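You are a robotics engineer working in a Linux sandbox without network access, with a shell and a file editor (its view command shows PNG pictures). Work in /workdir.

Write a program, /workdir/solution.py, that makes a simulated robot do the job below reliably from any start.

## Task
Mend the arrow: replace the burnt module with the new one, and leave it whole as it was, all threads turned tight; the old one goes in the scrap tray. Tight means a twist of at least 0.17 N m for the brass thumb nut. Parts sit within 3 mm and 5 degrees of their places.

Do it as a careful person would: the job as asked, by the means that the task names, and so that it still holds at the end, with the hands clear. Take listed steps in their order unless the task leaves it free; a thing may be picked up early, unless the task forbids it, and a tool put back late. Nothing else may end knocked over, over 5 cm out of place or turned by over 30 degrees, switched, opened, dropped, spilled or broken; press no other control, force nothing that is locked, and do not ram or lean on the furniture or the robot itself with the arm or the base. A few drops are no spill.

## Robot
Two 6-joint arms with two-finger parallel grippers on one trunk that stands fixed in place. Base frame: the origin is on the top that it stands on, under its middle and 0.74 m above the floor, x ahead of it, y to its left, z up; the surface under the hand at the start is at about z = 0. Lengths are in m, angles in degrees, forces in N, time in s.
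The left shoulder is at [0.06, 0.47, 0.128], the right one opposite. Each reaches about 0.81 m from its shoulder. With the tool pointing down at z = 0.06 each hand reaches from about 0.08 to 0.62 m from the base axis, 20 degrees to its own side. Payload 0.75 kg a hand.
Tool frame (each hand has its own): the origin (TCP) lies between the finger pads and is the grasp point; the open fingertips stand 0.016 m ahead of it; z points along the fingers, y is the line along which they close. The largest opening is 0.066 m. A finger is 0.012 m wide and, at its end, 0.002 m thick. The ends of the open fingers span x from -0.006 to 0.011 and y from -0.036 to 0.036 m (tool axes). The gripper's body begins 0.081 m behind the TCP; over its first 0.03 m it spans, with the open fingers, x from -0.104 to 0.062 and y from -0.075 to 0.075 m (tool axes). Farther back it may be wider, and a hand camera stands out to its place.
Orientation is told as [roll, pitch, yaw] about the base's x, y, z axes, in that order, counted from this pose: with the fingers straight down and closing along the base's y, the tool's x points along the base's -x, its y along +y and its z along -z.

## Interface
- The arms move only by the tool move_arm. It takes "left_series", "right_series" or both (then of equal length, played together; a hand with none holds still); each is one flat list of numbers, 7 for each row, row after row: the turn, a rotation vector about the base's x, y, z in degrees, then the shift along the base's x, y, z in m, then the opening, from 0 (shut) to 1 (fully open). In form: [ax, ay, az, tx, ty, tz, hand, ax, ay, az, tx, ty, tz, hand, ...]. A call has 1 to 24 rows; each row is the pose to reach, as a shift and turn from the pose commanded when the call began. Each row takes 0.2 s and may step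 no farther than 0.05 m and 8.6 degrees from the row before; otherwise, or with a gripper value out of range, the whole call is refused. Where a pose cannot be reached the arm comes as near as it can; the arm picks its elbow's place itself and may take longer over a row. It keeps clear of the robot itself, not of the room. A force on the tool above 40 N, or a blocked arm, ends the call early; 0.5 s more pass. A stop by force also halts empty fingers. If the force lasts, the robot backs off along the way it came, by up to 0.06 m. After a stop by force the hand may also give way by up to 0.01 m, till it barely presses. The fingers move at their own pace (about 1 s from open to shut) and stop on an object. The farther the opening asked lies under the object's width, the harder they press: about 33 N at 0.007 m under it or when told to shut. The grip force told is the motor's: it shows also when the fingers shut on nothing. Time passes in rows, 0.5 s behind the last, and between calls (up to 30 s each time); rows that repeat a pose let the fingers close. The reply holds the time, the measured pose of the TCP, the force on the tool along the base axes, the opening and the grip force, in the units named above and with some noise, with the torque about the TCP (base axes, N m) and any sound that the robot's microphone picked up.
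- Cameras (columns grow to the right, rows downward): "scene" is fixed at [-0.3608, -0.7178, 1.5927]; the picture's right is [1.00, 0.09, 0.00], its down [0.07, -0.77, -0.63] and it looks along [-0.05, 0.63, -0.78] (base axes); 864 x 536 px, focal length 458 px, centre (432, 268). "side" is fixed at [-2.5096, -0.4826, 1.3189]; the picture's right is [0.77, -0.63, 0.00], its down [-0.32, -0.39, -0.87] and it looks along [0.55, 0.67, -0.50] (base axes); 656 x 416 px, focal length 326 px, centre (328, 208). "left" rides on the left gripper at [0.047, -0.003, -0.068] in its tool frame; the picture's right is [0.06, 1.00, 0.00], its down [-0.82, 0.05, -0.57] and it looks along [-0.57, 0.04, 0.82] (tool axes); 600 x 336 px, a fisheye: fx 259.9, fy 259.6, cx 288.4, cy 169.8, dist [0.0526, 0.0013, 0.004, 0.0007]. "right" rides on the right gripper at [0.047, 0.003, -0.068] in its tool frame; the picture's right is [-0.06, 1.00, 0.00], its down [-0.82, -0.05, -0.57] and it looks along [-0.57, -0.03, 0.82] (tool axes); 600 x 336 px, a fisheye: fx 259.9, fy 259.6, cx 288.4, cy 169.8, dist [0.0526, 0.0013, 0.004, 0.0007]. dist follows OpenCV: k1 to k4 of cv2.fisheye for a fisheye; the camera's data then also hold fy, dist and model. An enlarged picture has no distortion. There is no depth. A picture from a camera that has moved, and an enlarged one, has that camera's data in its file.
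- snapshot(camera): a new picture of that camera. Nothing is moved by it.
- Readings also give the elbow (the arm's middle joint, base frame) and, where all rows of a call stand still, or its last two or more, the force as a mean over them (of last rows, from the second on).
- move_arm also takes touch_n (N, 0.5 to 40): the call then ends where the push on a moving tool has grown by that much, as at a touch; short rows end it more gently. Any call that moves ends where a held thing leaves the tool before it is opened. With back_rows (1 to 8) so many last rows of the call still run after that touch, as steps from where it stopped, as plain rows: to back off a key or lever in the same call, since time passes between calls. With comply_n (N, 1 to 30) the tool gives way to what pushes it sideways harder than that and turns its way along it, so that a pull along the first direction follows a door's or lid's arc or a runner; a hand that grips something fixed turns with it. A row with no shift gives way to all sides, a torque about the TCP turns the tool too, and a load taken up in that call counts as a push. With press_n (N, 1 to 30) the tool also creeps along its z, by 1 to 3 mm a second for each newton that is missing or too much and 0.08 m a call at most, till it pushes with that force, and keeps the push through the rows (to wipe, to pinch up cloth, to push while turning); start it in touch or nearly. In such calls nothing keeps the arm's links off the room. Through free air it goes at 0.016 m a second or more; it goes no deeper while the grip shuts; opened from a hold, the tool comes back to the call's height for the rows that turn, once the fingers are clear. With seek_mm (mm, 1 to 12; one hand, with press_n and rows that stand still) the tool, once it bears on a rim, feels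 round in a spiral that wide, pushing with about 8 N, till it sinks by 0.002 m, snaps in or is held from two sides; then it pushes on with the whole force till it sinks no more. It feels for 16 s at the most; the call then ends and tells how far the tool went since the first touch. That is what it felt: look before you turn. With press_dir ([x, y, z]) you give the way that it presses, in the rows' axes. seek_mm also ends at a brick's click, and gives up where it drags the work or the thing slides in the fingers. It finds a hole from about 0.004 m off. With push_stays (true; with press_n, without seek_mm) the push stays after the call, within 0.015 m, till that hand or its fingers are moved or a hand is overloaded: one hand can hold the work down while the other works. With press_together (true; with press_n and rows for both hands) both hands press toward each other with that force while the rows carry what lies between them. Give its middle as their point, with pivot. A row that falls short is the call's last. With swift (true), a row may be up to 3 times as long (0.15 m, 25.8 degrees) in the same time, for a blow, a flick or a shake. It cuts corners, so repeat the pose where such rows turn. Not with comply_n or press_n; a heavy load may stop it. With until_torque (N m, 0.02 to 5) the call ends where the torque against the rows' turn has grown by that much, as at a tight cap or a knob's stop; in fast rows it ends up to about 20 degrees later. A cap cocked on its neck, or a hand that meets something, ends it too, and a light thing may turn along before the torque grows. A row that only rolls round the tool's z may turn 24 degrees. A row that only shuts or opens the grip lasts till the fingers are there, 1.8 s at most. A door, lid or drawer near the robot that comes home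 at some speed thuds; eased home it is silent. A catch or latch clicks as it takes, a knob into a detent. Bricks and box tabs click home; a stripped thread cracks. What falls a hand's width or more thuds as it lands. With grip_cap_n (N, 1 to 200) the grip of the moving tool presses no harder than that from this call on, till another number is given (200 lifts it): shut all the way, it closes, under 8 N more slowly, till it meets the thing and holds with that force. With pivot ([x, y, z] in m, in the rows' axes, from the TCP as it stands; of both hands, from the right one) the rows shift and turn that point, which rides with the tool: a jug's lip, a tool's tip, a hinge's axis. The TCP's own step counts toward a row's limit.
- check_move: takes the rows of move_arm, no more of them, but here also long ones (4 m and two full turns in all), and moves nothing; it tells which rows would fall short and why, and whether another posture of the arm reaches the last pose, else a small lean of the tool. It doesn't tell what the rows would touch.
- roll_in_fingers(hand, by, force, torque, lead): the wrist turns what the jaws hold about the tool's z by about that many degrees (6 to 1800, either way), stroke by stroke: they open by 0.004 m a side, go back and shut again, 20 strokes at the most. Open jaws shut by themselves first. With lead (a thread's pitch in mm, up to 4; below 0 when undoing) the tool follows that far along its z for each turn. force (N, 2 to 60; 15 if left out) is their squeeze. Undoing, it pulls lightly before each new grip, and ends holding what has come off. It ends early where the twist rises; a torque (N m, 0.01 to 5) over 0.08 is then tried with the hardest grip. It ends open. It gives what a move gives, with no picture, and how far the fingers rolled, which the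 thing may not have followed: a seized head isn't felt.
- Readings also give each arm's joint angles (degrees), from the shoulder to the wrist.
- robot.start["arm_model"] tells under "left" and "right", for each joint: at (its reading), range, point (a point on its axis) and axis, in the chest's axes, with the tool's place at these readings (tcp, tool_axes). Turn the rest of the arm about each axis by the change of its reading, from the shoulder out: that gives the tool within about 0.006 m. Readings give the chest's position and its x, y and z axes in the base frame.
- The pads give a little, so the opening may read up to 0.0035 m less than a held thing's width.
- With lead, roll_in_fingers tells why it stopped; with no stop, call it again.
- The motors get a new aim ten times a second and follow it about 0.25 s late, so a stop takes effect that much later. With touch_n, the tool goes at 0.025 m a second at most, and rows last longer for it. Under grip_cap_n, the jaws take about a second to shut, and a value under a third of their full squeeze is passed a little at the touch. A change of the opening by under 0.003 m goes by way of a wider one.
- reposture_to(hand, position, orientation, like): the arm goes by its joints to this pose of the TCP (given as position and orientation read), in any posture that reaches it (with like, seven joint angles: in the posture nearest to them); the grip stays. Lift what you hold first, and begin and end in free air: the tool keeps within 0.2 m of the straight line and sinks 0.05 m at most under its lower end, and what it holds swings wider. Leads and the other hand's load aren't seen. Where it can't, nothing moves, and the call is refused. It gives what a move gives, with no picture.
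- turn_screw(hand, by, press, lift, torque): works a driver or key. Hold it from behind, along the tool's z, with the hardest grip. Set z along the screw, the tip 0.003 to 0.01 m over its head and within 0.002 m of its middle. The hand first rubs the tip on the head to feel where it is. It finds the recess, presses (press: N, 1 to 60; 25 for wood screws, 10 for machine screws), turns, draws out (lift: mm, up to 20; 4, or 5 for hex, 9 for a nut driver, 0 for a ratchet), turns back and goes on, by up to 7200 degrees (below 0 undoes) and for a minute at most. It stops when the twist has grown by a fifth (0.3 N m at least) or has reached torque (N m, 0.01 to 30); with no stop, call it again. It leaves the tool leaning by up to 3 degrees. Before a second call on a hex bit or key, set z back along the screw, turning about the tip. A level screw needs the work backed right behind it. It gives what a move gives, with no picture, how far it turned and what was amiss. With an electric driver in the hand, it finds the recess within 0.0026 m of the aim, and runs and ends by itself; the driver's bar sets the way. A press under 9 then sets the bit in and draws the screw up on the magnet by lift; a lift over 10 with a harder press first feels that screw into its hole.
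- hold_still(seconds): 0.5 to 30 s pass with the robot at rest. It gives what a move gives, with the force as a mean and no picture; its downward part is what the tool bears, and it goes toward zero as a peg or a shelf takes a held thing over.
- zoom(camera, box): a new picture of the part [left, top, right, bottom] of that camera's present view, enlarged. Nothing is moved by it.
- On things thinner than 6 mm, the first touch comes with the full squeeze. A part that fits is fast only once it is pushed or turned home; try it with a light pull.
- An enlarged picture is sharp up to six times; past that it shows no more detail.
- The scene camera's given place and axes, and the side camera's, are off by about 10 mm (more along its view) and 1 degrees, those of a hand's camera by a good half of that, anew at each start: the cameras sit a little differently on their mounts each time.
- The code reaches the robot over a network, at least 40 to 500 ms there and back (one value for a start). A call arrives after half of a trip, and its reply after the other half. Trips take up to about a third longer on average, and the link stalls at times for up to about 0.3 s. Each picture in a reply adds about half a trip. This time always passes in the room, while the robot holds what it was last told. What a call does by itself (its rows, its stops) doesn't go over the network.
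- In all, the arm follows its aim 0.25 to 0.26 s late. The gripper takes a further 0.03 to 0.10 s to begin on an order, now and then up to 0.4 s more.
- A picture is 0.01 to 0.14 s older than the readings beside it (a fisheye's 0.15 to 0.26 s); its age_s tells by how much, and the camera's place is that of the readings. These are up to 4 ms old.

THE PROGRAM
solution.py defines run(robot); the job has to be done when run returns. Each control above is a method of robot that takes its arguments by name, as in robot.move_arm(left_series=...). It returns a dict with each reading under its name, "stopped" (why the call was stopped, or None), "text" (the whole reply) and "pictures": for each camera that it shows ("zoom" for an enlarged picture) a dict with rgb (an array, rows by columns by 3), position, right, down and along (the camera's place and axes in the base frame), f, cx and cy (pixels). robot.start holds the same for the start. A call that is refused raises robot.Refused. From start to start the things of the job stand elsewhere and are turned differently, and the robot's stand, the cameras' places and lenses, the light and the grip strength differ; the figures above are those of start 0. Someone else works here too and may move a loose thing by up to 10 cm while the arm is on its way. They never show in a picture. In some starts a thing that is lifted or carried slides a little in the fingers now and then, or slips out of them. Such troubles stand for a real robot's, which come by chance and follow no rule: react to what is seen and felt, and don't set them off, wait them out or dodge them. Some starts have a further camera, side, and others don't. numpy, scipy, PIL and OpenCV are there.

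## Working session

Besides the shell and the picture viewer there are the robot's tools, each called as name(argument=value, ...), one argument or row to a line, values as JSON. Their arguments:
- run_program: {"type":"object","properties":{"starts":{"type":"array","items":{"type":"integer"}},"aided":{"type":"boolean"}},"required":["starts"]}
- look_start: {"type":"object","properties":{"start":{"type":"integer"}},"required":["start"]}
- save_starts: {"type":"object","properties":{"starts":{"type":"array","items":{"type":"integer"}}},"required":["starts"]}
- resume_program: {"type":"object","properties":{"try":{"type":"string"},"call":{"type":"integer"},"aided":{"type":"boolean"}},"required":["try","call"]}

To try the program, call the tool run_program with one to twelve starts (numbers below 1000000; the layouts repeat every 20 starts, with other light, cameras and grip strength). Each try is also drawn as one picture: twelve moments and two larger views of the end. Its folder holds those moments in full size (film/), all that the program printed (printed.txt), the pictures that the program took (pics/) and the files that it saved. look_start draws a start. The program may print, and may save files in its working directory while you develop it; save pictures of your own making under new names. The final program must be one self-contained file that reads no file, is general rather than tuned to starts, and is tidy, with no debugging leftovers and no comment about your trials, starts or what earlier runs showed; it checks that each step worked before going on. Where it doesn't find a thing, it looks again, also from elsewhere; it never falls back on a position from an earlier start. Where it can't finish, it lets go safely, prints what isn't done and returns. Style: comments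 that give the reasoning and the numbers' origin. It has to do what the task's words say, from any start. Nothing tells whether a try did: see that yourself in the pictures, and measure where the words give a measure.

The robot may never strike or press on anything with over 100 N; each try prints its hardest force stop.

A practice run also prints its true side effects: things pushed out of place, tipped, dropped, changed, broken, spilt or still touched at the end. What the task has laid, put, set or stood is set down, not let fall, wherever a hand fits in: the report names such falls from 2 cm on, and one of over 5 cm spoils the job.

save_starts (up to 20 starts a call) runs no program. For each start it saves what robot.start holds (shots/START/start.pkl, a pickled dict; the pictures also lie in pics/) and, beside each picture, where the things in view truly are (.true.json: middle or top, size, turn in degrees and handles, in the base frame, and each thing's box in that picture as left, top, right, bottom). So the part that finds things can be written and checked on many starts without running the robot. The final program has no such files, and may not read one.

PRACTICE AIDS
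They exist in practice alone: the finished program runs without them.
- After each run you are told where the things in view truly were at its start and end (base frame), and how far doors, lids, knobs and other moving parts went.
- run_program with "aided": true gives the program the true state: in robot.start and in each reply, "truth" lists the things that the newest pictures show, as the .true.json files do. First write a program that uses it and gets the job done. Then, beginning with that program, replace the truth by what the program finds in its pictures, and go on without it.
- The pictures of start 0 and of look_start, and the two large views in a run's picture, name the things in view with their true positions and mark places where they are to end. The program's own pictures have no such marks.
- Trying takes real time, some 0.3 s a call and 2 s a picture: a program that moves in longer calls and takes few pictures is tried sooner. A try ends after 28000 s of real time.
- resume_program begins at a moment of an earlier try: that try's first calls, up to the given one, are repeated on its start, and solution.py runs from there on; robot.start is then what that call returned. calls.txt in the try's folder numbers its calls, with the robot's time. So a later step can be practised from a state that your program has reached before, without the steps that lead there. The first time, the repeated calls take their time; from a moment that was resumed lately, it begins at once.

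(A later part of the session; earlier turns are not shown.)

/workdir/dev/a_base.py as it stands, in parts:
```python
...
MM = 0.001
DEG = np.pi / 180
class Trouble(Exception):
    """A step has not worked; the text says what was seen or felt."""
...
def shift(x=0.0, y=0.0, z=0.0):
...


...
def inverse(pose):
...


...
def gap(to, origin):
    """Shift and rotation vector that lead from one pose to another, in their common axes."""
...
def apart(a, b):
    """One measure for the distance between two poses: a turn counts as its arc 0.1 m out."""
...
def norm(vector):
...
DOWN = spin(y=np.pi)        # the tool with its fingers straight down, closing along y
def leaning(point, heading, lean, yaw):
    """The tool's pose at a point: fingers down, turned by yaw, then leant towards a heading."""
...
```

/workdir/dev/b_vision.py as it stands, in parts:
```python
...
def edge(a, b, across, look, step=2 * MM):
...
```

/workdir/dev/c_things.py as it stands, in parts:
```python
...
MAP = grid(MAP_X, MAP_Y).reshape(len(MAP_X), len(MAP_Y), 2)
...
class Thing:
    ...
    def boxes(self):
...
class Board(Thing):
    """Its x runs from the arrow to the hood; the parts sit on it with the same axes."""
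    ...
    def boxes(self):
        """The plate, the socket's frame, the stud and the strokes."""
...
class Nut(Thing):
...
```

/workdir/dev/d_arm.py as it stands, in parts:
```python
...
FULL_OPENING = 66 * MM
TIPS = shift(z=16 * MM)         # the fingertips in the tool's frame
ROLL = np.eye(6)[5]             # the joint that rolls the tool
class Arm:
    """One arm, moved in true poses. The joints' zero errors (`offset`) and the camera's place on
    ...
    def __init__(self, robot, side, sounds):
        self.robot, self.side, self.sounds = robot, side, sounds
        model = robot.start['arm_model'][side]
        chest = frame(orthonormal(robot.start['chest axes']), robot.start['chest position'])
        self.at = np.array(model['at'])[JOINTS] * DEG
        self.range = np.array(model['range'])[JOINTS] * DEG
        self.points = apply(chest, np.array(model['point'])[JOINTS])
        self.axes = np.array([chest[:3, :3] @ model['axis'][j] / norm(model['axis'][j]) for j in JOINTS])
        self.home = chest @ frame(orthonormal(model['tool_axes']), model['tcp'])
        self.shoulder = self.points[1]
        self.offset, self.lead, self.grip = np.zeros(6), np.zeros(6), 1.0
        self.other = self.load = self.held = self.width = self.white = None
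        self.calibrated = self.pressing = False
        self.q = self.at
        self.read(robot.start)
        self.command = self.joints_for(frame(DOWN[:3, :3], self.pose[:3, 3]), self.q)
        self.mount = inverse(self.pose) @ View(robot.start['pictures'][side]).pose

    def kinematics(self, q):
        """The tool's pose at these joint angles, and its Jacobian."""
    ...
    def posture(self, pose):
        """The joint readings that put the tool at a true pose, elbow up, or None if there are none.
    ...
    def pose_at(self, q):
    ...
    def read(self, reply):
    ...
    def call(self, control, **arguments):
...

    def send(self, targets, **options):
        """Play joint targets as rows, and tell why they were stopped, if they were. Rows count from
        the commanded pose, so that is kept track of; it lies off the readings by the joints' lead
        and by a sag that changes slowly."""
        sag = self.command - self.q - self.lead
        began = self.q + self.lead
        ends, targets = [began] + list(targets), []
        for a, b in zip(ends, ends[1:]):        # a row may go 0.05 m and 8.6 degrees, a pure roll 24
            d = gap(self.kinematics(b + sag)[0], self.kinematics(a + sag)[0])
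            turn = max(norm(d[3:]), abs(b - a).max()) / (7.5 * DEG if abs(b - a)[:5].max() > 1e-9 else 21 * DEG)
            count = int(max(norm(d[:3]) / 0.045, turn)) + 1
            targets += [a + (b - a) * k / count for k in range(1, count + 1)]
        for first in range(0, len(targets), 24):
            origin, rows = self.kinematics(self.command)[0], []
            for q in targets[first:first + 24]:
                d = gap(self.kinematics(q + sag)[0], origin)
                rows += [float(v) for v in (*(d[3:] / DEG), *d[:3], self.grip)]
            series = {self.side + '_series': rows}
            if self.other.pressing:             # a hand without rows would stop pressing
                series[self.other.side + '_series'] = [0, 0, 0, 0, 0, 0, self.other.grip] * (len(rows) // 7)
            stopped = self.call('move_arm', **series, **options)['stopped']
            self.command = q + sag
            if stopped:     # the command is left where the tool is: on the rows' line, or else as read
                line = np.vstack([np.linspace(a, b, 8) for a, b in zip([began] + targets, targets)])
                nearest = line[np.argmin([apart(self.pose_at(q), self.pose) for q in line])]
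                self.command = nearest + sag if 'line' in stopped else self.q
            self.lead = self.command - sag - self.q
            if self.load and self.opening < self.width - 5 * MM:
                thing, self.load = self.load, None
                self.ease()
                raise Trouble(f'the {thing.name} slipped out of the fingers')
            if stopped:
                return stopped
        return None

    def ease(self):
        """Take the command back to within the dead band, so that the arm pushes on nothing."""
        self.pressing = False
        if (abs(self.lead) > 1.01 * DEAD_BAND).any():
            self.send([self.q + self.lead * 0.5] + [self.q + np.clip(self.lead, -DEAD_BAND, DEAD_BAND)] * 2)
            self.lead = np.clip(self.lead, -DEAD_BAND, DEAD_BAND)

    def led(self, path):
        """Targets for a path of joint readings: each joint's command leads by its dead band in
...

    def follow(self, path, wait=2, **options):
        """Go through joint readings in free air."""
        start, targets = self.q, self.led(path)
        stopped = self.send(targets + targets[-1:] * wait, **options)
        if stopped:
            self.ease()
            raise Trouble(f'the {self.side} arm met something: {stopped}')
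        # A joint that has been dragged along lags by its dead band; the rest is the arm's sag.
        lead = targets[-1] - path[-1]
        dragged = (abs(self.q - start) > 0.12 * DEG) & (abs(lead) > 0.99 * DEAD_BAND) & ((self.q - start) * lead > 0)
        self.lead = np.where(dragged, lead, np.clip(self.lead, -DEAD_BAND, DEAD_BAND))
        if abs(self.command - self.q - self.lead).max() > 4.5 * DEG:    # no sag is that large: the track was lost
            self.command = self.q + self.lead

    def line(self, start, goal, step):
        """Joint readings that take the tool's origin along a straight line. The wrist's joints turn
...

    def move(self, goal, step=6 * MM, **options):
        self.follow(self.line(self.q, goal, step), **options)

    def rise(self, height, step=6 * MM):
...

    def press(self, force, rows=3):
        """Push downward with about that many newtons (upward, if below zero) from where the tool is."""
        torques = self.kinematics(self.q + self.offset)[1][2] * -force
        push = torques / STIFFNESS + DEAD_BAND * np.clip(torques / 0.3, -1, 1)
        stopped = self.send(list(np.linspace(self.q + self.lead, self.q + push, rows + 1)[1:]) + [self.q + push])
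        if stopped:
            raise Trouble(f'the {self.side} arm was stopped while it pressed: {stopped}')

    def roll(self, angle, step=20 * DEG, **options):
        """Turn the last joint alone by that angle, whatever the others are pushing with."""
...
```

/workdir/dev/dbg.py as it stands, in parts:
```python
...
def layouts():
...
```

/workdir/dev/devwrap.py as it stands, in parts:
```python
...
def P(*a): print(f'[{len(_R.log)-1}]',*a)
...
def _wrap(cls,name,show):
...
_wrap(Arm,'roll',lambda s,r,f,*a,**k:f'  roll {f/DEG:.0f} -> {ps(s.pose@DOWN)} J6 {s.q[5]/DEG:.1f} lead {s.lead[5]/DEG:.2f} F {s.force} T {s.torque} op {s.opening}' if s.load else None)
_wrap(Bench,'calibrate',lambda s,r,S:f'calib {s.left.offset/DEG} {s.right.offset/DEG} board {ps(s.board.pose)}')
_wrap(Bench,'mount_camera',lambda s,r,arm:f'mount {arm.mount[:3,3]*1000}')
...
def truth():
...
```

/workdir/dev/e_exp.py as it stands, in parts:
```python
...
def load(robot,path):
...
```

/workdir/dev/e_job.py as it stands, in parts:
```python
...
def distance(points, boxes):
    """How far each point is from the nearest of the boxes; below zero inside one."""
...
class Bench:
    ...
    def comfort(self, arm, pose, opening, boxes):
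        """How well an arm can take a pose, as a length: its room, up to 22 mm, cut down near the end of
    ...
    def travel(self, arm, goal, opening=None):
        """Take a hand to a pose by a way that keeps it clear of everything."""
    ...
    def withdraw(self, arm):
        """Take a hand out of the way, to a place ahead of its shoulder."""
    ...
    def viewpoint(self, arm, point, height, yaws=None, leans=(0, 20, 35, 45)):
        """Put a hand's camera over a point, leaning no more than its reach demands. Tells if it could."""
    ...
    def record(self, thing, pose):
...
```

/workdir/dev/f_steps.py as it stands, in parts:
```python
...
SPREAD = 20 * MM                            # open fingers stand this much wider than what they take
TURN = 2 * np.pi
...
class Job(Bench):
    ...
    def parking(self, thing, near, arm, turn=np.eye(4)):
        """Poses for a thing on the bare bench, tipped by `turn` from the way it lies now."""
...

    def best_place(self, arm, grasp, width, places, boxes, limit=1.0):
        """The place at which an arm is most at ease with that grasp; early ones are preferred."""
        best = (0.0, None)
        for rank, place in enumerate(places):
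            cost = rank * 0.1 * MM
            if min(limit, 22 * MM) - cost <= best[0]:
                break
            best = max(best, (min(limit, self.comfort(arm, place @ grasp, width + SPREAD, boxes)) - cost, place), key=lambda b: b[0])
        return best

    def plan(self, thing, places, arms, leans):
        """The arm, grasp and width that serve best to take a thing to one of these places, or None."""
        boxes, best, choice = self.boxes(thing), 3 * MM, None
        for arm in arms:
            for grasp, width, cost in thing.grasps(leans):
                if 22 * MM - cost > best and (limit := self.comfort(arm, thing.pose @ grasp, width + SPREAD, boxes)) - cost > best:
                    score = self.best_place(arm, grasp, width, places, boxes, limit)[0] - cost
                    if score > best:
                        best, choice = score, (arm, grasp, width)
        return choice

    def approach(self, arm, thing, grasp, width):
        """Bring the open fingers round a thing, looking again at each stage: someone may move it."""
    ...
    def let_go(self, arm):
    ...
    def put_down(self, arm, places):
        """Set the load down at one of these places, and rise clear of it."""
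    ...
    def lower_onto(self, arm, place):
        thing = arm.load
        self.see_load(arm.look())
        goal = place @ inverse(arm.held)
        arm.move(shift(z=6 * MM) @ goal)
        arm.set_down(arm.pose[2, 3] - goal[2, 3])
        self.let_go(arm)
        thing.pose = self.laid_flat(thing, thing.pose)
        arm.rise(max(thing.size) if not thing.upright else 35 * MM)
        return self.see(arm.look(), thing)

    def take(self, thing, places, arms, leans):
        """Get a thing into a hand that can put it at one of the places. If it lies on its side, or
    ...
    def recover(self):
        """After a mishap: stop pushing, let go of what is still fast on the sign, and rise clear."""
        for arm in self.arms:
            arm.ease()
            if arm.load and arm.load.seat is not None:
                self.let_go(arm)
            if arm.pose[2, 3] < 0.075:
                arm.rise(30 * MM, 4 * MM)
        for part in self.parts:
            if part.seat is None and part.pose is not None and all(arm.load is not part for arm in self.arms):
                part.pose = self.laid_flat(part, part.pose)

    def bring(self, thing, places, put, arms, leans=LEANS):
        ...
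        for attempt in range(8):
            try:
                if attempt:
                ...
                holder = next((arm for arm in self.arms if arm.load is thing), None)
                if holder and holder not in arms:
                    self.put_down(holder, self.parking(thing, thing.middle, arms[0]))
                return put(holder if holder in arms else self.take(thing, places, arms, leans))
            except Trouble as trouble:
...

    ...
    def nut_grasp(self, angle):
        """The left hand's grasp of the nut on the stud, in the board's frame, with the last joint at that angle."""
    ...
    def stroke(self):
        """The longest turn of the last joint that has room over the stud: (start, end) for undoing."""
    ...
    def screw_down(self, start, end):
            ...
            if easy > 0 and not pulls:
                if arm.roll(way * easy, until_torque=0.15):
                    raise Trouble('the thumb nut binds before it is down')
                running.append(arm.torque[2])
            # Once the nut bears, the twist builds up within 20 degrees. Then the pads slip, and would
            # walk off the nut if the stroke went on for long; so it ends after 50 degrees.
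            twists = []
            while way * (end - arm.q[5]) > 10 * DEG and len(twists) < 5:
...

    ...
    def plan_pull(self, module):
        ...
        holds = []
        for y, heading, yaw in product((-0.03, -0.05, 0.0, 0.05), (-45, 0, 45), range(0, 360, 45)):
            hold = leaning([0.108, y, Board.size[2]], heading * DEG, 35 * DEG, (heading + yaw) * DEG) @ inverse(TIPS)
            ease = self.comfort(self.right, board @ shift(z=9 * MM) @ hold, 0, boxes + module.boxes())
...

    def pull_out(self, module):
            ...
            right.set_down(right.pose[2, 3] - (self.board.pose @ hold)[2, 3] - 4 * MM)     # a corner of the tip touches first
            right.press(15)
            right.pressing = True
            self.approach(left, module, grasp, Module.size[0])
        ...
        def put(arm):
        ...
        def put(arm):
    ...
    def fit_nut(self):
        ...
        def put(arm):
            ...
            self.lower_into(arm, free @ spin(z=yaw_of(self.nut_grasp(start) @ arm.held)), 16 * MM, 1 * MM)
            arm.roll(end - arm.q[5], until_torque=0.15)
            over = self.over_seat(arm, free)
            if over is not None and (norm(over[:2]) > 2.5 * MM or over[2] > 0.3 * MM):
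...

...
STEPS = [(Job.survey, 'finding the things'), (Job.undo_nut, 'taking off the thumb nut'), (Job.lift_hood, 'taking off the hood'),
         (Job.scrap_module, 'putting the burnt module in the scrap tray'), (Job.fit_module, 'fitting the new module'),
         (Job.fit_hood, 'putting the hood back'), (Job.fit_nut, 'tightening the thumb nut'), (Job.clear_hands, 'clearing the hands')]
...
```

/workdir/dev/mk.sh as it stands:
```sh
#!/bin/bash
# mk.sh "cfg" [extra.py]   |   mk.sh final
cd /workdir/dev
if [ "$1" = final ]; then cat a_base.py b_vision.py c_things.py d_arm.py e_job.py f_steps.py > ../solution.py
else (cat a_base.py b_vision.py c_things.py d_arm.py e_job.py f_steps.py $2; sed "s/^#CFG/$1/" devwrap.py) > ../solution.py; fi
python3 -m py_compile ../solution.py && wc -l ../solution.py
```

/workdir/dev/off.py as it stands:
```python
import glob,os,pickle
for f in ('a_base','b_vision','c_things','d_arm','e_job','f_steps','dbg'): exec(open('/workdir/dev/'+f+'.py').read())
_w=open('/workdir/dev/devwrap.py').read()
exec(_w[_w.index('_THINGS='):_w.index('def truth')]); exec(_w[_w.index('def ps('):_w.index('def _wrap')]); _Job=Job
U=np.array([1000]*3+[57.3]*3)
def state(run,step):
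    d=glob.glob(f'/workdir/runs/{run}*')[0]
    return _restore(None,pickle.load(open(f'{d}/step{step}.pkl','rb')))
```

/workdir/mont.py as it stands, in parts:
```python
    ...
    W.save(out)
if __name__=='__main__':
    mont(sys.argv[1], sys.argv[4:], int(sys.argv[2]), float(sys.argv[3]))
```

View /workdir/pics/a.png

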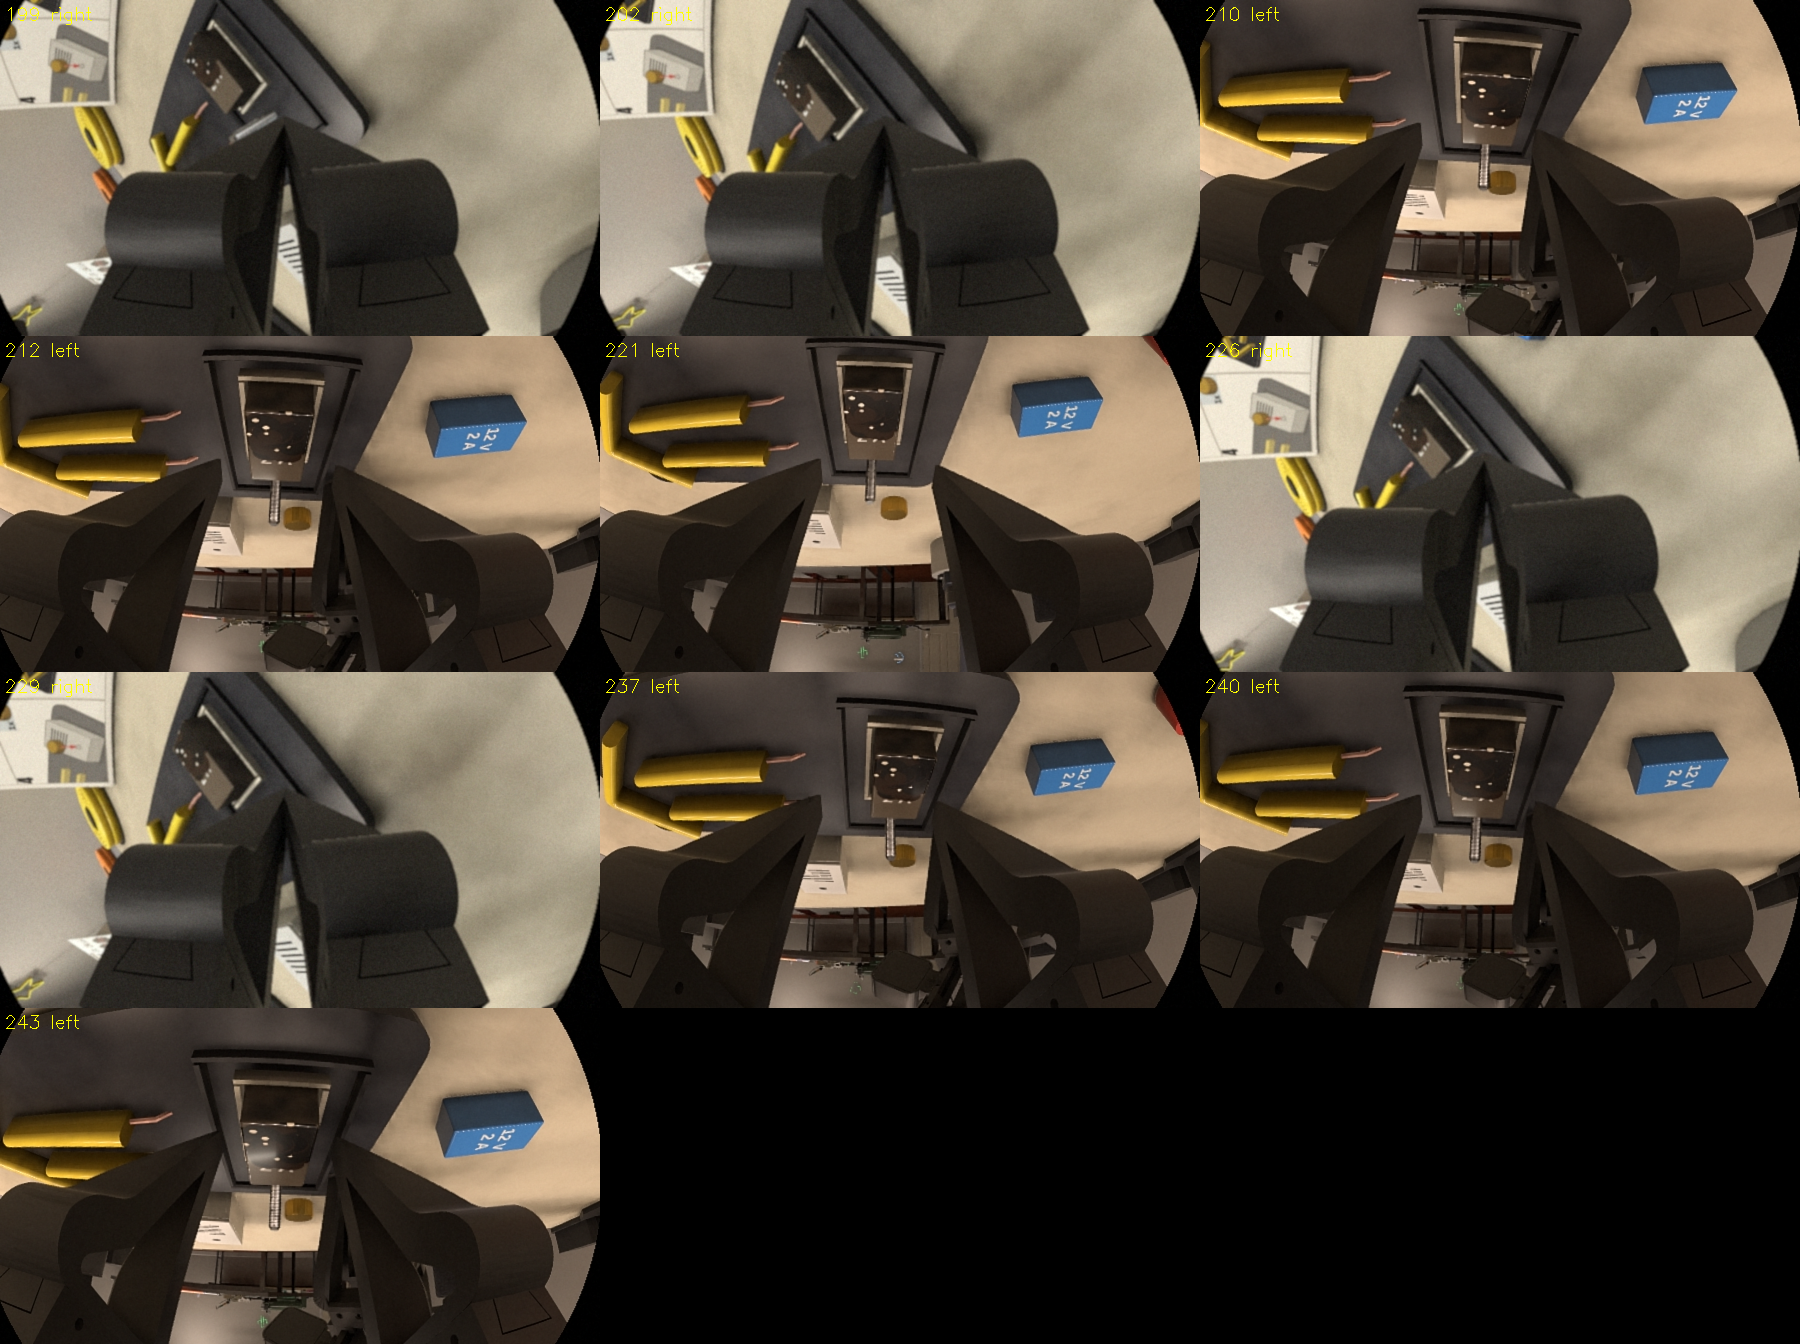

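```bash
cd /workdir/dev; cat > x10.py <<'E'

def _exp(job):
    a=job.left
    def wob(tag):
        a.roll(-140*DEG-a.q[5]); Q=[]
        for k in range(4):
            a.roll(70*DEG); Q.append(a.q/DEG)
        Q=np.array(Q); P(tag,'range',np.ptp(Q,axis=0)[:5],'sag',(a.command-a.q-a.lead)/DEG)
        a.ease()
    def resync(a):
        pose=a.kinematics(a.q)[0]; q=a.q
        e=Rotation.from_matrix(pose[:3,:3]@DOWN[:3,:3].T).as_euler('xyz',degrees=True)
        r=a.call('reposture_to',hand=a.side,position=pose[:3,3].tolist(),orientation=e.tolist(),like=np.insert(q/DEG,2,0).tolist())
        P(r['text']); P('asked',pose[:3,3]*1000,e,'moved',(a.q-q)/DEG)
        a.command=q; a.lead=np.zeros(6)
    job.travel(a,shift(0.24,0.1,0.13)@DOWN)
    wob('clean')
    a.command=a.command+np.array([0,0,0,1.5,1.5,0])*DEG
    wob('corrupt')
    resync(a)
    wob('resynced')
    job.travel(a,leaning([0.26,0.2,0.13],0.7,30*DEG,1.0))
    resync(a)
    job.travel(a,shift(0.24,0.1,0.13)@DOWN)
    wob('resynced leaning')
STEPS[3]=(_exp,'exp')
E
./mk.sh "RESUME=('033_start2',2);UNTIL=3" x10.py
```

```text
1889 ../solution.py
```

resume_program(
  try="033_start2",
  call=194,
)

```text
start 2: the program ran to its end; ended at 460 s after 29 calls; force stops 0; side effects: none; picture: runs/034_start2/film.png
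truly, at the start (base frame, m): arrow sign board middle [0.275, 0.147, 0.024], turned -102.0 degrees; grey hood middle [0.259, 0.074, 0.026], turned -102.0 degrees; new module middle [0.257, -0.024, 0.01], turned -171.0 degrees; brass thumb nut middle [0.235, 0.079, 0.047], turned -102.0 degrees; scrap tray top [0.345, -0.115, 0.004], turned -90.0 degrees; scrap tray middle [0.345, -0.115, 0.012], turned -90.0 degrees; arrow sign leaflet middle [0.538, 0.051, 0.133], turned -96.0 degrees; blue neon vee middle [0.295, -0.315, 0.008], turned -86.0 degrees; orange neon curl middle [0.392, -0.34, 0.008], turned -98.0 degrees; long blue neon stroke middle [0.195, -0.315, 0.008], turned -93.0 degrees; yellow neon reel middle [0.545, 0.405, 0.018], turned -138.0 degrees
truly, at the end (base frame, m): arrow sign board middle [0.272, 0.149, 0.024], turned -103.0 degrees; grey hood middle [0.139, 0.162, 0.014], turned -103.0 degrees; new module middle [0.257, -0.024, 0.01], turned -171.0 degrees; brass thumb nut middle [0.139, 0.082, 0.007], turned -22.0 degrees; burnt module middle [0.27, 0.072, 0.022], turned -103.0 degrees; scrap tray top [0.345, -0.115, 0.004], turned -90.0 degrees; marked clear plate middle [0.27, -0.53, 0.005], turned -90.0 degrees; blue neon vee middle [0.295, -0.315, 0.008], turned -86.0 degrees; long blue neon stroke middle [0.195, -0.315, 0.008], turned -93.0 degrees; scrap tray middle [0.345, -0.115, 0.012], turned -90.0 degrees; orange neon curl middle [0.392, -0.34, 0.008], turned -98.0 degrees; arrow sign leaflet middle [0.538, 0.051, 0.133], turned -96.0 degrees; cocktail sign leaflet middle [0.569, -0.53, 0.133], turned -90.0 degrees; yellow neon reel middle [0.545, 0.405, 0.018], turned -138.0 degrees
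l left (240.0,100.0,130.0,y0.0,t0.0) miss [-0.24 -1.71 -2.76  0.65  0.06 -0.29] q [64. 14. 92. -3. 79. 60.] sag [-0.27 -0.81  0.49  0.04 -1.45  0.1 ] 
[6] clean range [0.07 0.05 0.12 0.1  0.14] sag [-0.27 -0.81  0.49  0.04 -1.45  0.1 ]
[12] corrupt range [1.06 1.47 2.88 3.17 4.94] sag [-0.27 -0.81  0.46  1.51  0.56  0.11]
[14] clock: 429.1
left_position: [0.254, 0.1122, 0.1162]
left_orientation: [1.1, -4.8, 76.4]
left_wrist_force: [0.5, -2.0, 3.7]
left_wrist_torque: [0.05, 0.03, 0.02]
left_opening: 0.0661
left_finger_force: 0.2
left_joint angles: [62.7, 15.0, 0.0, 92.0, -2.4, 77.4, 139.7]
left_elbow: [0.122, 0.3501, 0.402]
right_position: [0.2673, -0.4441, 0.2249]
right_orientation: [1.8, -2.8, 1.7]
right_wrist_force: [0.2, -1.1, -0.5]
right_wrist_torque: [-0.01, 0.01, 0.0]
right_opening: 0.0661
right_finger_force: 0.1
right_joint angles: [5.6, -30.5, 0.0, 119.1, 1.6, 88.6, 3.8]
right_elbow: [-0.0411, -0.4801, 0.4169]
chest position: [-0.0001, -0.0002, 0.1278]
chest axes: [[1.0, 0.0, 0.0], [0.0, 1.0, 0.0], [0.0, 0.0, 1.0]]
[14] asked [254.2 111.7 118.7] [ 0.8 -4.5 76.4] moved [-0.02  0.31  0.06  0.03  0.05 -0.01]
[19] resynced range [0.04 0.05 0.09 0.06 0.28] sag [ 0.02 -0.31 -0.06 -0.03 -0.05  0.01]
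[21] travel left (260.0,200.0,130.0,y59.8,t30.0) miss [ 0.69  1.46 -3.5   0.65  0.15 -0.07] q [ 36.   3. 112.  27.  79.  80.] sag [ 0.06 -0.78 -0.17  0.43  0.12 -0.07] 
[22] clock: 445.1
left_position: [0.2586, 0.215, 0.1223]
left_orientation: [12.2, 26.9, 56.1]
left_wrist_force: [1.0, -0.7, 3.2]
left_wrist_torque: [-0.05, 0.13, 0.0]
left_opening: 0.0661
left_finger_force: 0.1
left_joint angles: [35.9, 3.6, 0.0, 111.6, 27.3, 78.8, 80.3]
left_elbow: [0.1229, 0.424, 0.4241]
right_position: [0.2673, -0.4441, 0.2249]
right_orientation: [1.8, -2.8, 1.7]
right_wrist_force: [-0.4, 0.3, 1.3]
right_wrist_torque: [0.01, -0.05, 0.03]
right_opening: 0.0661
right_finger_force: 0.0
right_joint angles: [5.6, -30.5, 0.0, 119.1, 1.6, 88.6, 3.8]
right_elbow: [-0.0411, -0.4801, 0.4169]
chest position: [-0.0001, -0.0002, 0.1278]
chest axes: [[1.0, 0.0, 0.0], [0.0, 1.0, 0.0], [0.0, 0.0, 1.0]]
[22] asked [259.1 214.7 123.4] [11.9 27.  56. ] moved [ 0.06  0.14  0.06 -0.09  0.04  0.09]
[23] travel left (240.0,100.0,130.0,y0.0,t0.0) miss [-2.73  2.79 -8.14  1.4   0.82  0.01] q [63. 14. 93. -2. 78. 61.] sag [-0.17 -0.92 -0.58 -0.04 -0.35 -0.17] 
[28] resynced leaning range [0.03 0.19 0.14 0.18 0.27] sag [-0.17 -0.92 -0.58 -0.04 -0.35 -0.17]
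[29] CHECKPOINT 3 _exp 
The arrow is mended.
```

```bash
cd /workdir/runs; cat */printed.txt | grep -o "STOP.*" | sed 's/[0-9.]\+/N/g' | sort | uniq -c | sort -rn | head; cat */printed.txt | grep -o "HEARD.*" | sort | uniq -c; ls -l --time-style=full-iso 033_start2/solution.py 033_start2/printed.txt 033_start15/printed.txt 033_start15/solution.py 032_start16/printed.txt
```

```text
      2 STOP stopped in row N (left hand): the held thing left the tool; the commanded pose is now the measured one
      1 STOP the twist at the wrist rose to the torque asked for
      1 STOP stopped in row N (right hand): the force on the tool passed its limit at N N (the readings are from after the stop); the commanded pose is now the measured one
      1 STOP stopped in row N (left hand): the torque grew by the amount asked; the commanded pose is now the measured one
      9 HEARD pop
      7 HEARD snap
-rw-r--r-- 1 agent agent  4394 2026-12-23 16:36:04.027247111 +0000 032_start16/printed.txt
-rw-r--r-- 1 agent agent 24717 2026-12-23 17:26:02.843112437 +0000 033_start15/printed.txt
-rw-r--r-- 1 agent agent 98497 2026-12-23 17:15:33.820849174 +0000 033_start15/solution.py
-rw-r--r-- 1 agent agent 45788 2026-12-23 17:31:28.588979005 +0000 033_start2/printed.txt
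-rw-r--r-- 1 agent agent 98497 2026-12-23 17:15:32.736366122 +0000 033_start2/solution.py
```

```bash
cd /workdir/dev; python3 - <<'E'
import re
def sub(f,a,b,n=1):
    s=open(f).read(); assert s.count(a)>=1,(f,a); assert n==0 or s.count(a)==n,(f,a,s.count(a)); open(f,'w').write(s.replace(a,b))
f='d_arm.py'
s=open(f).read()
i=s.index("    def send(self"); j=s.index("    def ease(self")
s=s[:i]+'''    def send(self, targets, **options):
        """Play joint targets as rows; tells if the twist asked for ended them. Rows count from the
        commanded pose, so that is kept track of; it lies off the readings by the joints' lead and
        by a sag that changes slowly."""
        sag = self.command - self.q - self.lead
        ends, targets = [self.q + self.lead] + list(targets), []
        for a, b in zip(ends, ends[1:]):        # a row may go 0.05 m and 8.6 degrees, a pure roll 24
            d = gap(self.kinematics(b + sag)[0], self.kinematics(a + sag)[0])
            turn = max(norm(d[3:]), abs(b - a).max()) / (7.5 * DEG if abs(b - a)[:5].max() > 1e-9 else 21 * DEG)
            count = int(max(norm(d[:3]) / 0.045, turn)) + 1
            targets += [a + (b - a) * k / count for k in range(1, count + 1)]
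        for first in range(0, len(targets), 24):
            origin, rows = self.kinematics(self.command)[0], []
            for q in targets[first:first + 24]:
                d = gap(self.kinematics(q + sag)[0], origin)
                rows += [float(v) for v in (*(d[3:] / DEG), *d[:3], self.grip)]
            series = {self.side + '_series': rows}
            if self.other.pressing:             # a hand without rows would stop pressing
                series[self.other.side + '_series'] = [0, 0, 0, 0, 0, 0, self.other.grip] * (len(rows) // 7)
            stopped = self.call('move_arm', **series, **options)['stopped'] or ''
            if stopped:
                q, self.adrift, self.other.adrift = self.q, True, True
            self.command, self.lead = q + sag, q - self.q
            if self.load and (self.opening < self.width - 5 * MM or 'held thing' in stopped):
                thing, self.load = self.load, None
                raise Trouble(f'the {thing.name} slipped out of the fingers')
            if 'torque' in stopped:
                return True
            if stopped:
                raise Trouble(stopped)
        return False

    def anchor(self):
        """A stop leaves the command unknown by a degree or two, and a roll would then wobble.
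        Sending the arm to the pose that it reads makes it known again."""
        if self.adrift:
            q, pose = self.q, self.kinematics(self.q)[0]
            turn = Rotation.from_matrix(pose[:3, :3] @ DOWN[:3, :3].T).as_euler('xyz', degrees=True)
            with suppress(self.robot.Refused):
                self.call('reposture_to', hand=self.side, position=pose[:3, 3].tolist(), orientation=turn.tolist(),
                          like=np.insert(q / DEG, 2, 0).tolist())
                self.command, self.lead, self.adrift = q, np.zeros(6), False

'''+s[j:]
open(f,'w').write(s)
sub(f,"self.calibrated = self.pressing = False","self.calibrated = self.pressing = self.adrift = False")
sub(f,'''    def follow(self, path, wait=2, **options):
        """Go through joint readings in free air."""
        start, targets = self.q, self.led(path)
        stopped = self.send(targets + targets[-1:] * wait, **options)
        if stopped:
            self.ease()
            raise Trouble(f'the {self.side} arm met something: {stopped}')
''','''    def follow(self, path, wait=2):
        """Go through joint readings in free air."""
        start, targets = self.q, self.led(path)
        self.send(targets + targets[-1:] * wait)
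        if apart(self.pose, self.pose_at(path[-1])) > 30 * MM:
            self.adrift = True
            raise Trouble(f'the {self.side} hand fell short of its goal')
''')
sub(f,'''        if abs(self.command - self.q - self.lead).max() > 4.5 * DEG:    # no sag is that large: the track was lost
            self.command = self.q + self.lead
''','')
sub(f,'''    def move(self, goal, step=6 * MM, **options):
        self.follow(self.line(self.q, goal, step), **options)''','''    def move(self, goal, step=6 * MM):
        self.follow(self.line(self.q, goal, step))''')
sub(f,'''        stopped = self.send(list(np.linspace(self.q + self.lead, self.q + push, rows + 1)[1:]) + [self.q + push])
        if stopped:
            raise Trouble(f'the {self.side} arm was stopped while it pressed: {stopped}')
''','''        self.send(list(np.linspace(self.q + self.lead, self.q + push, 4)[1:]) + [self.q + push])
''')
sub(f,"def press(self, force, rows=3):","def press(self, force):")

f='f_steps.py'
sub(f,'''    def best_place(self, arm, grasp, width, places, boxes, limit=1.0):''','''    def access(self, arm, pose, width, boxes):
        """The comfort of a grasp for an arm that has to come to it from above."""
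        return -1.0 if arm.posture(shift(z=50 * MM) @ pose) is None else self.comfort(arm, pose, width + SPREAD, boxes)

    def best_place(self, arm, grasp, width, places, boxes, limit=1.0):''')
sub(f,"self.comfort(arm, place @ grasp, width + SPREAD, boxes)) - cost","self.access(arm, place @ grasp, width, boxes)) - cost")
sub(f,"self.comfort(arm, thing.pose @ grasp, width + SPREAD, boxes)","self.access(arm, thing.pose @ grasp, width, boxes)")
sub(f,'''            if arm.pose[2, 3] < 0.075:
                arm.rise(30 * MM, 4 * MM)
''','''            if arm.pose[2, 3] < 0.075:
                arm.rise(30 * MM, 4 * MM)
            arm.anchor()
''')
sub(f,'''                if holder and holder not in arms:
                    self.put_down(holder, self.parking(thing, thing.middle, arms[0]))
                return put(holder if holder in arms else self.take(thing, places, arms, leans))''','''                if holder and (holder not in arms or attempt % 2 == 0):     # a fresh grasp may do better
                    self.put_down(holder, self.parking(thing, thing.middle, arms[0]))
                    holder = None
                return put(holder or self.take(thing, places, arms, leans))''')
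sub(f,'''            self.let_go(arm)
        arm.roll(angle - arm.q[5])''','''            self.let_go(arm)
        arm.anchor()
        arm.roll(angle - arm.q[5])''')
sub(f,'''                if arm.roll(way * easy, until_torque=0.15):
                    raise Trouble('the thumb nut binds before it is down')
''','''                if arm.roll(way * easy, until_torque=0.15):
                    if height - abs(arm.q[5] - start) / TURN * Nut.PITCH > 1.6 * MM:
                        raise Trouble('the thumb nut binds before it is down')
                    pulls.append(0.15)
                    continue
''')
sub(f,'''            arm.roll(end - arm.q[5], until_torque=0.15)
''','''            if arm.roll(end - arm.q[5], until_torque=0.15):
                arm.roll(start - arm.q[5])
                raise Trouble('the thumb nut is cocked on the stud')
''')
sub(f,'''            hold = leaning([0.108, y, Board.size[2]], heading * DEG, 35 * DEG, (heading + yaw) * DEG) @ inverse(TIPS)''',
'''            # The tips, whose middle is 3.5 mm off the tool's axis, go between the hood's guide rib and the board's edge.
            hold = leaning([0.112, y, Board.size[2]], heading * DEG, 35 * DEG, (heading + yaw) * DEG) @ inverse(TIPS @ shift(3.5 * MM))''')
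sub(f,"product((-0.03, -0.05, 0.0, 0.05), (-45, 0, 45)","product((-0.03, -0.05, 0.0, 0.05), (-45, 0, 45)")
sub(f,"            right.press(15)\n","            right.press(13)\n")
E
grep -n "def survey" -A 22 e_job.py | head -5; python3 - <<'E'
import re
s=open('/workdir/dev/devwrap.py').read()
s=s.replace("_wrap(Bench,'calibrate'","_wrap(Job,'recover',lambda s,r:f'RECOVER {truth()}')\n_wrap(Bench,'calibrate'")
open('/workdir/dev/devwrap.py','w').write(s)
E
cat t41.py t40.py
```

```text
336:    def survey(self):
337-        self.withdraw(self.right)
338-        for attempt in range(3):
339-            try:
340-                sightings = []
exec(open('/workdir/dev/lib.py').read())
import sys,glob,os
U=np.array([1000]*3+[57.3]*3)
run=os.path.basename(glob.glob(f'/workdir/runs/{sys.argv[1]}*')[0])
L=readlog(run); F=pickle.load(open(f'/workdir/runs/{run}/fits.pkl','rb')); ims=[]
for i in sys.argv[2:]:
    f=F[int(i)]; v=fitview(L,f); th=thing_of(f); th.scrapped=int(i)>=10
    hid=[b for b in f['hiders'] if not (abs(apply(inverse(b[0]@shift(z=b[1][2]/2)),f['guess'][:3,3]))-b[1]/2).max()<-.003]
    r=locate([(v,th.model)],f['guess'],f['pivot'],f['freedom'],hid)
    print(i,f['thing'],f"{f['share']:.2f}/{f['count']} -> {r.share:.2f}/{r.count}",gap(r.pose,f['fit'])*U)
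    ims.append(crop_overlay(v,r.pose,th,text=f"#{i} c{f['call']} {f['thing']} {r.share:.2f}/{r.count}",hidden_by=hid))
save('fit',tile(ims,3 if len(ims)<10 else 4))
exec(open('/workdir/dev/lib.py').read())
import sys,glob,os
U=np.array([1000]*3+[57.3]*3)
ims=[]
for run,idx in (('032_start16',(3,6,9)),('021_start16',None),('027_start16',None)):
    L=readlog(run); F=pickle.load(open(f'/workdir/runs/{run}/fits.pkl','rb'))
    if idx is None: idx=[i for i,f in enumerate(F[:-1]) if f['thing']=='sign' and F[i+1]['thing']=='thumb nut' and F[i+1]['call']==f['call']][-4:-1]
    for i in idx:
        f=F[i]; v=fitview(L,f); h=Hood(); g=f['fit']@Board.HOOD
        hid=[(f['fit']@Board.NUT,Nut.size+[0,0,.004])]
        r=locate([(v,h.model)],g,g@shift(0,-.025,.028),amounts(4,4,.5,.2,.2,3),hid)
        print(run,i,f"board {f['share']:.2f}/{f['count']} hood {r.share:.2f}/{r.count}",gap(inverse(g)@r.pose@shift(0,-.025,.028),shift(0,-.025,.028))*U,np.sqrt(np.diag(r.covariance))*U)
        img=overlay(v,f['fit'],Board().model,1.1,hidden_by=[(g,Hood.size)],col=(255,0,0)); ims.append(overlay(v,r.pose,h.model,1.1,img,f'{run} {i}',hidden_by=hid))
save('fit',tile(ims,3))
```

```bash
cd /workdir/dev; cat > dry.py <<'E'
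# planning-only dry run on the true layouts: arms teleport, vision tells the truth
exec(open('/workdir/dev/off.py').read())
import sys,time,json,types,traceback
class R(Start):
    Refused=KeyError
def upd(a):
    if a.load: a.load.pose=a.pose@a.held
def follow(a,path,wait=2):
    a.q=path[-1]; a.opening=a.grip*FULL_OPENING if not a.load else a.opening; upd(a)
def set_down(a,d): a.move(shift(z=-d)@a.pose)
def press(a,f):
    if f<0: a.rise(.004)
def roll(a,angle,*x,**k): a.q=a.q+ROLL*angle; upd(a); return False
def set_grip(a,o,f=0):
    a.grip=min(1,o/FULL_OPENING); a.opening=o
    if o: a.load=None
Arm.follow,Arm.set_down,Arm.press,Arm.roll,Arm.set_grip=follow,set_down,press,roll,set_grip
Arm.ease=lambda a:None; Arm.look=lambda a:types.SimpleNamespace(arm=a); Arm.settle=lambda a,g,*x:a.move(g)
class Dry(Job):
    log=[]
    def see(s,v,t): return True
    def see_load(s,v): return True
    def find(s,t,arms=None):
        if not any(s.viewpoint(a,t.middle*[1,1,0],.11) for a in sorted(arms or s.arms,key=lambda arm:norm(t.middle-arm.shoulder)-.12*(arm is s.left))): raise Trouble('no view of '+t.name)
    def grip(s,arm,t,w):
        arm.opening=w; arm.load,arm.held,arm.width=t,inverse(arm.pose)@t.pose,w; s.log.append(f'{t.name[:4]}:{arm.side[0]}{np.degrees(np.arccos(-arm.pose[2,2])):.0f}')
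    def off_seat(s,*a): return np.zeros(6)
    def unscrew(s):
        a=s.left; s.find(s.nut,[a]); st,en=s.stroke(); s.log.append(f'stroke{abs(en-st)/DEG:.0f}')
        s.approach(a,s.nut,inverse(Board.NUT)@s.nut_grasp(st),Nut.size[0]); s.grip(a,s.nut,Nut.size[0]); a.roll(en-st); s.nut.seat=None; a.rise(.022); return a
    def screw_down(s,*a): return .3
    def over_seat(s,arm,seat):
        o=gap(inverse(s.board.pose)@arm.pose@arm.held,seat); return o
def setup(k,T,moves={}):
    j=Dry(R(k)); j.log=[]
    for a in j.arms: a.calibrated=True
    T=dict(T); T.update(moves)
    j.record(j.board,T['arrow sign board']); j.record(j.tray,T['scrap tray']); j.record(j.new,T['new module'])
    j.bare=(MAP[...,0]<.40)&(MAP[...,0]>.03)&(MAP[...,1]>-.24)&(MAP[...,1]<.42)
    j.bare&=distance(np.pad(MAP.reshape(-1,2),((0,0),(0,1))),j.boxes()).reshape(j.bare.shape)>.003
    return j
if __name__=='__main__':
  LAY=layouts()
  for k in map(int,sys.argv[1:]):
    t=time.process_time(); j=setup(k,LAY[k])
    try:
        for a in j.arms: j.withdraw(a)
        for f,w in STEPS[1:]: getattr(j,f.__name__)(); j.log.append('|')
    except Trouble as e: j.log.append('FAIL '+str(e))
    print(k,' '.join(j.log),f'{time.process_time()-t:.0f}s',flush=True)
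E
(python3 dry.py 0 1 2 3 4 5 6 7 8 9 > dry0.txt 2>&1 &  python3 dry.py 10 11 12 13 14 15 16 17 18 19 > dry1.txt 2>&1; wait); cat dry0.txt dry1.txt | cut -c1-200
```

```text
0 stroke290 thum:l0 | hood:l0 | burn:l30 | new :l0 | hood:l0 | thum:l0 | | 7s
1 stroke290 thum:l0 | hood:l0 | burn:l30 | new :l15 | hood:l0 | thum:l0 | | 9s
2 stroke290 thum:l0 | hood:l0 | burn:l30 | new :l0 | hood:l0 | thum:l0 | | 7s
3 stroke290 thum:l0 | hood:l0 | burn:l30 | new :l40 | hood:l0 | thum:l0 | | 9s
4 stroke290 thum:l0 | hood:l0 | burn:l30 | new :l15 | hood:l0 | thum:l0 | | 10s
5 stroke290 thum:l0 | hood:l0 | burn:l30 | new :l0 | hood:l0 | thum:l0 | | 9s
6 stroke290 thum:l0 | hood:l0 | burn:l20 burn:r0 | new :r0 new :l0 | hood:l0 | thum:l0 | | 11s
7 stroke290 thum:l0 | hood:l0 | burn:l30 | new :l30 | hood:l0 | thum:l0 | | 8s
8 stroke290 thum:l0 | hood:l0 | burn:l30 | new :l15 | hood:l0 | thum:l0 | | 8s
9 stroke290 thum:l0 | hood:l0 | burn:l30 | new :r0 new :l0 | hood:l0 | thum:l0 | | 8s
10 stroke290 thum:l0 | hood:l0 | burn:l30 | new :l15 | hood:l0 | thum:l0 | | 10s
11 stroke290 thum:l0 | hood:l0 | burn:l30 | new :r30 new :l0 | hood:l0 | thum:l0 | | 9s
12 stroke290 thum:l0 | hood:l0 | burn:l30 | new :l30 | hood:l0 | thum:l0 | | 10s
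13 stroke290 thum:l0 | hood:l0 | burn:l30 | new :l15 | hood:l0 | thum:l0 | | 8s
14 stroke290 thum:l0 | hood:l0 | burn:l20 | new :l0 | hood:l0 | thum:l0 | | 9s
15 stroke230 thum:l0 | hood:l0 | burn:l30 | new :l15 new :l0 | hood:l0 | thum:l0 | | 8s
16 stroke290 thum:l0 | hood:l0 | burn:l30 | new :l30 | hood:l0 | thum:l0 | | 9s
17 stroke290 thum:l0 | hood:l0 | burn:l20 | new :l0 | hood:l0 | thum:l0 | | 8s
18 stroke290 thum:l0 | hood:l0 | burn:l30 | new :l0 | hood:l0 | thum:l0 | | 9s
19 stroke220 thum:l0 | hood:l0 | burn:l20 | new :l0 | hood:l0 | thum:l0 | | 8s
```

```bash
cd /workdir/dev; cat > sum.sh <<'E'
#!/bin/bash
# short summary of runs
for d in /workdir/runs/$1*; do echo "== $(basename $d) $(stat -c %y $d/printed.txt | cut -c12-19) $(grep -c 'fit#' $d/printed.txt) fits"; grep -a "Trying\|STOP\|Stopped\|Error\|TWIST\|mended\|HEARD [^ps]\|held False\|over_seat None\|CHECKPOINT" $d/printed.txt | sed 's/\(CHECKPOINT [0-9]\).*/\1/; s/the readings are from after the stop//' | cut -c1-170 | awk '/CHECKPOINT/{printf "%s%s ",$1,$3; next}{print ""; printf "   %s",$0; print ""}' | grep -v '^$'; done
E
chmod +x sum.sh; ./mk.sh ""
```

```text
1881 ../solution.py
```

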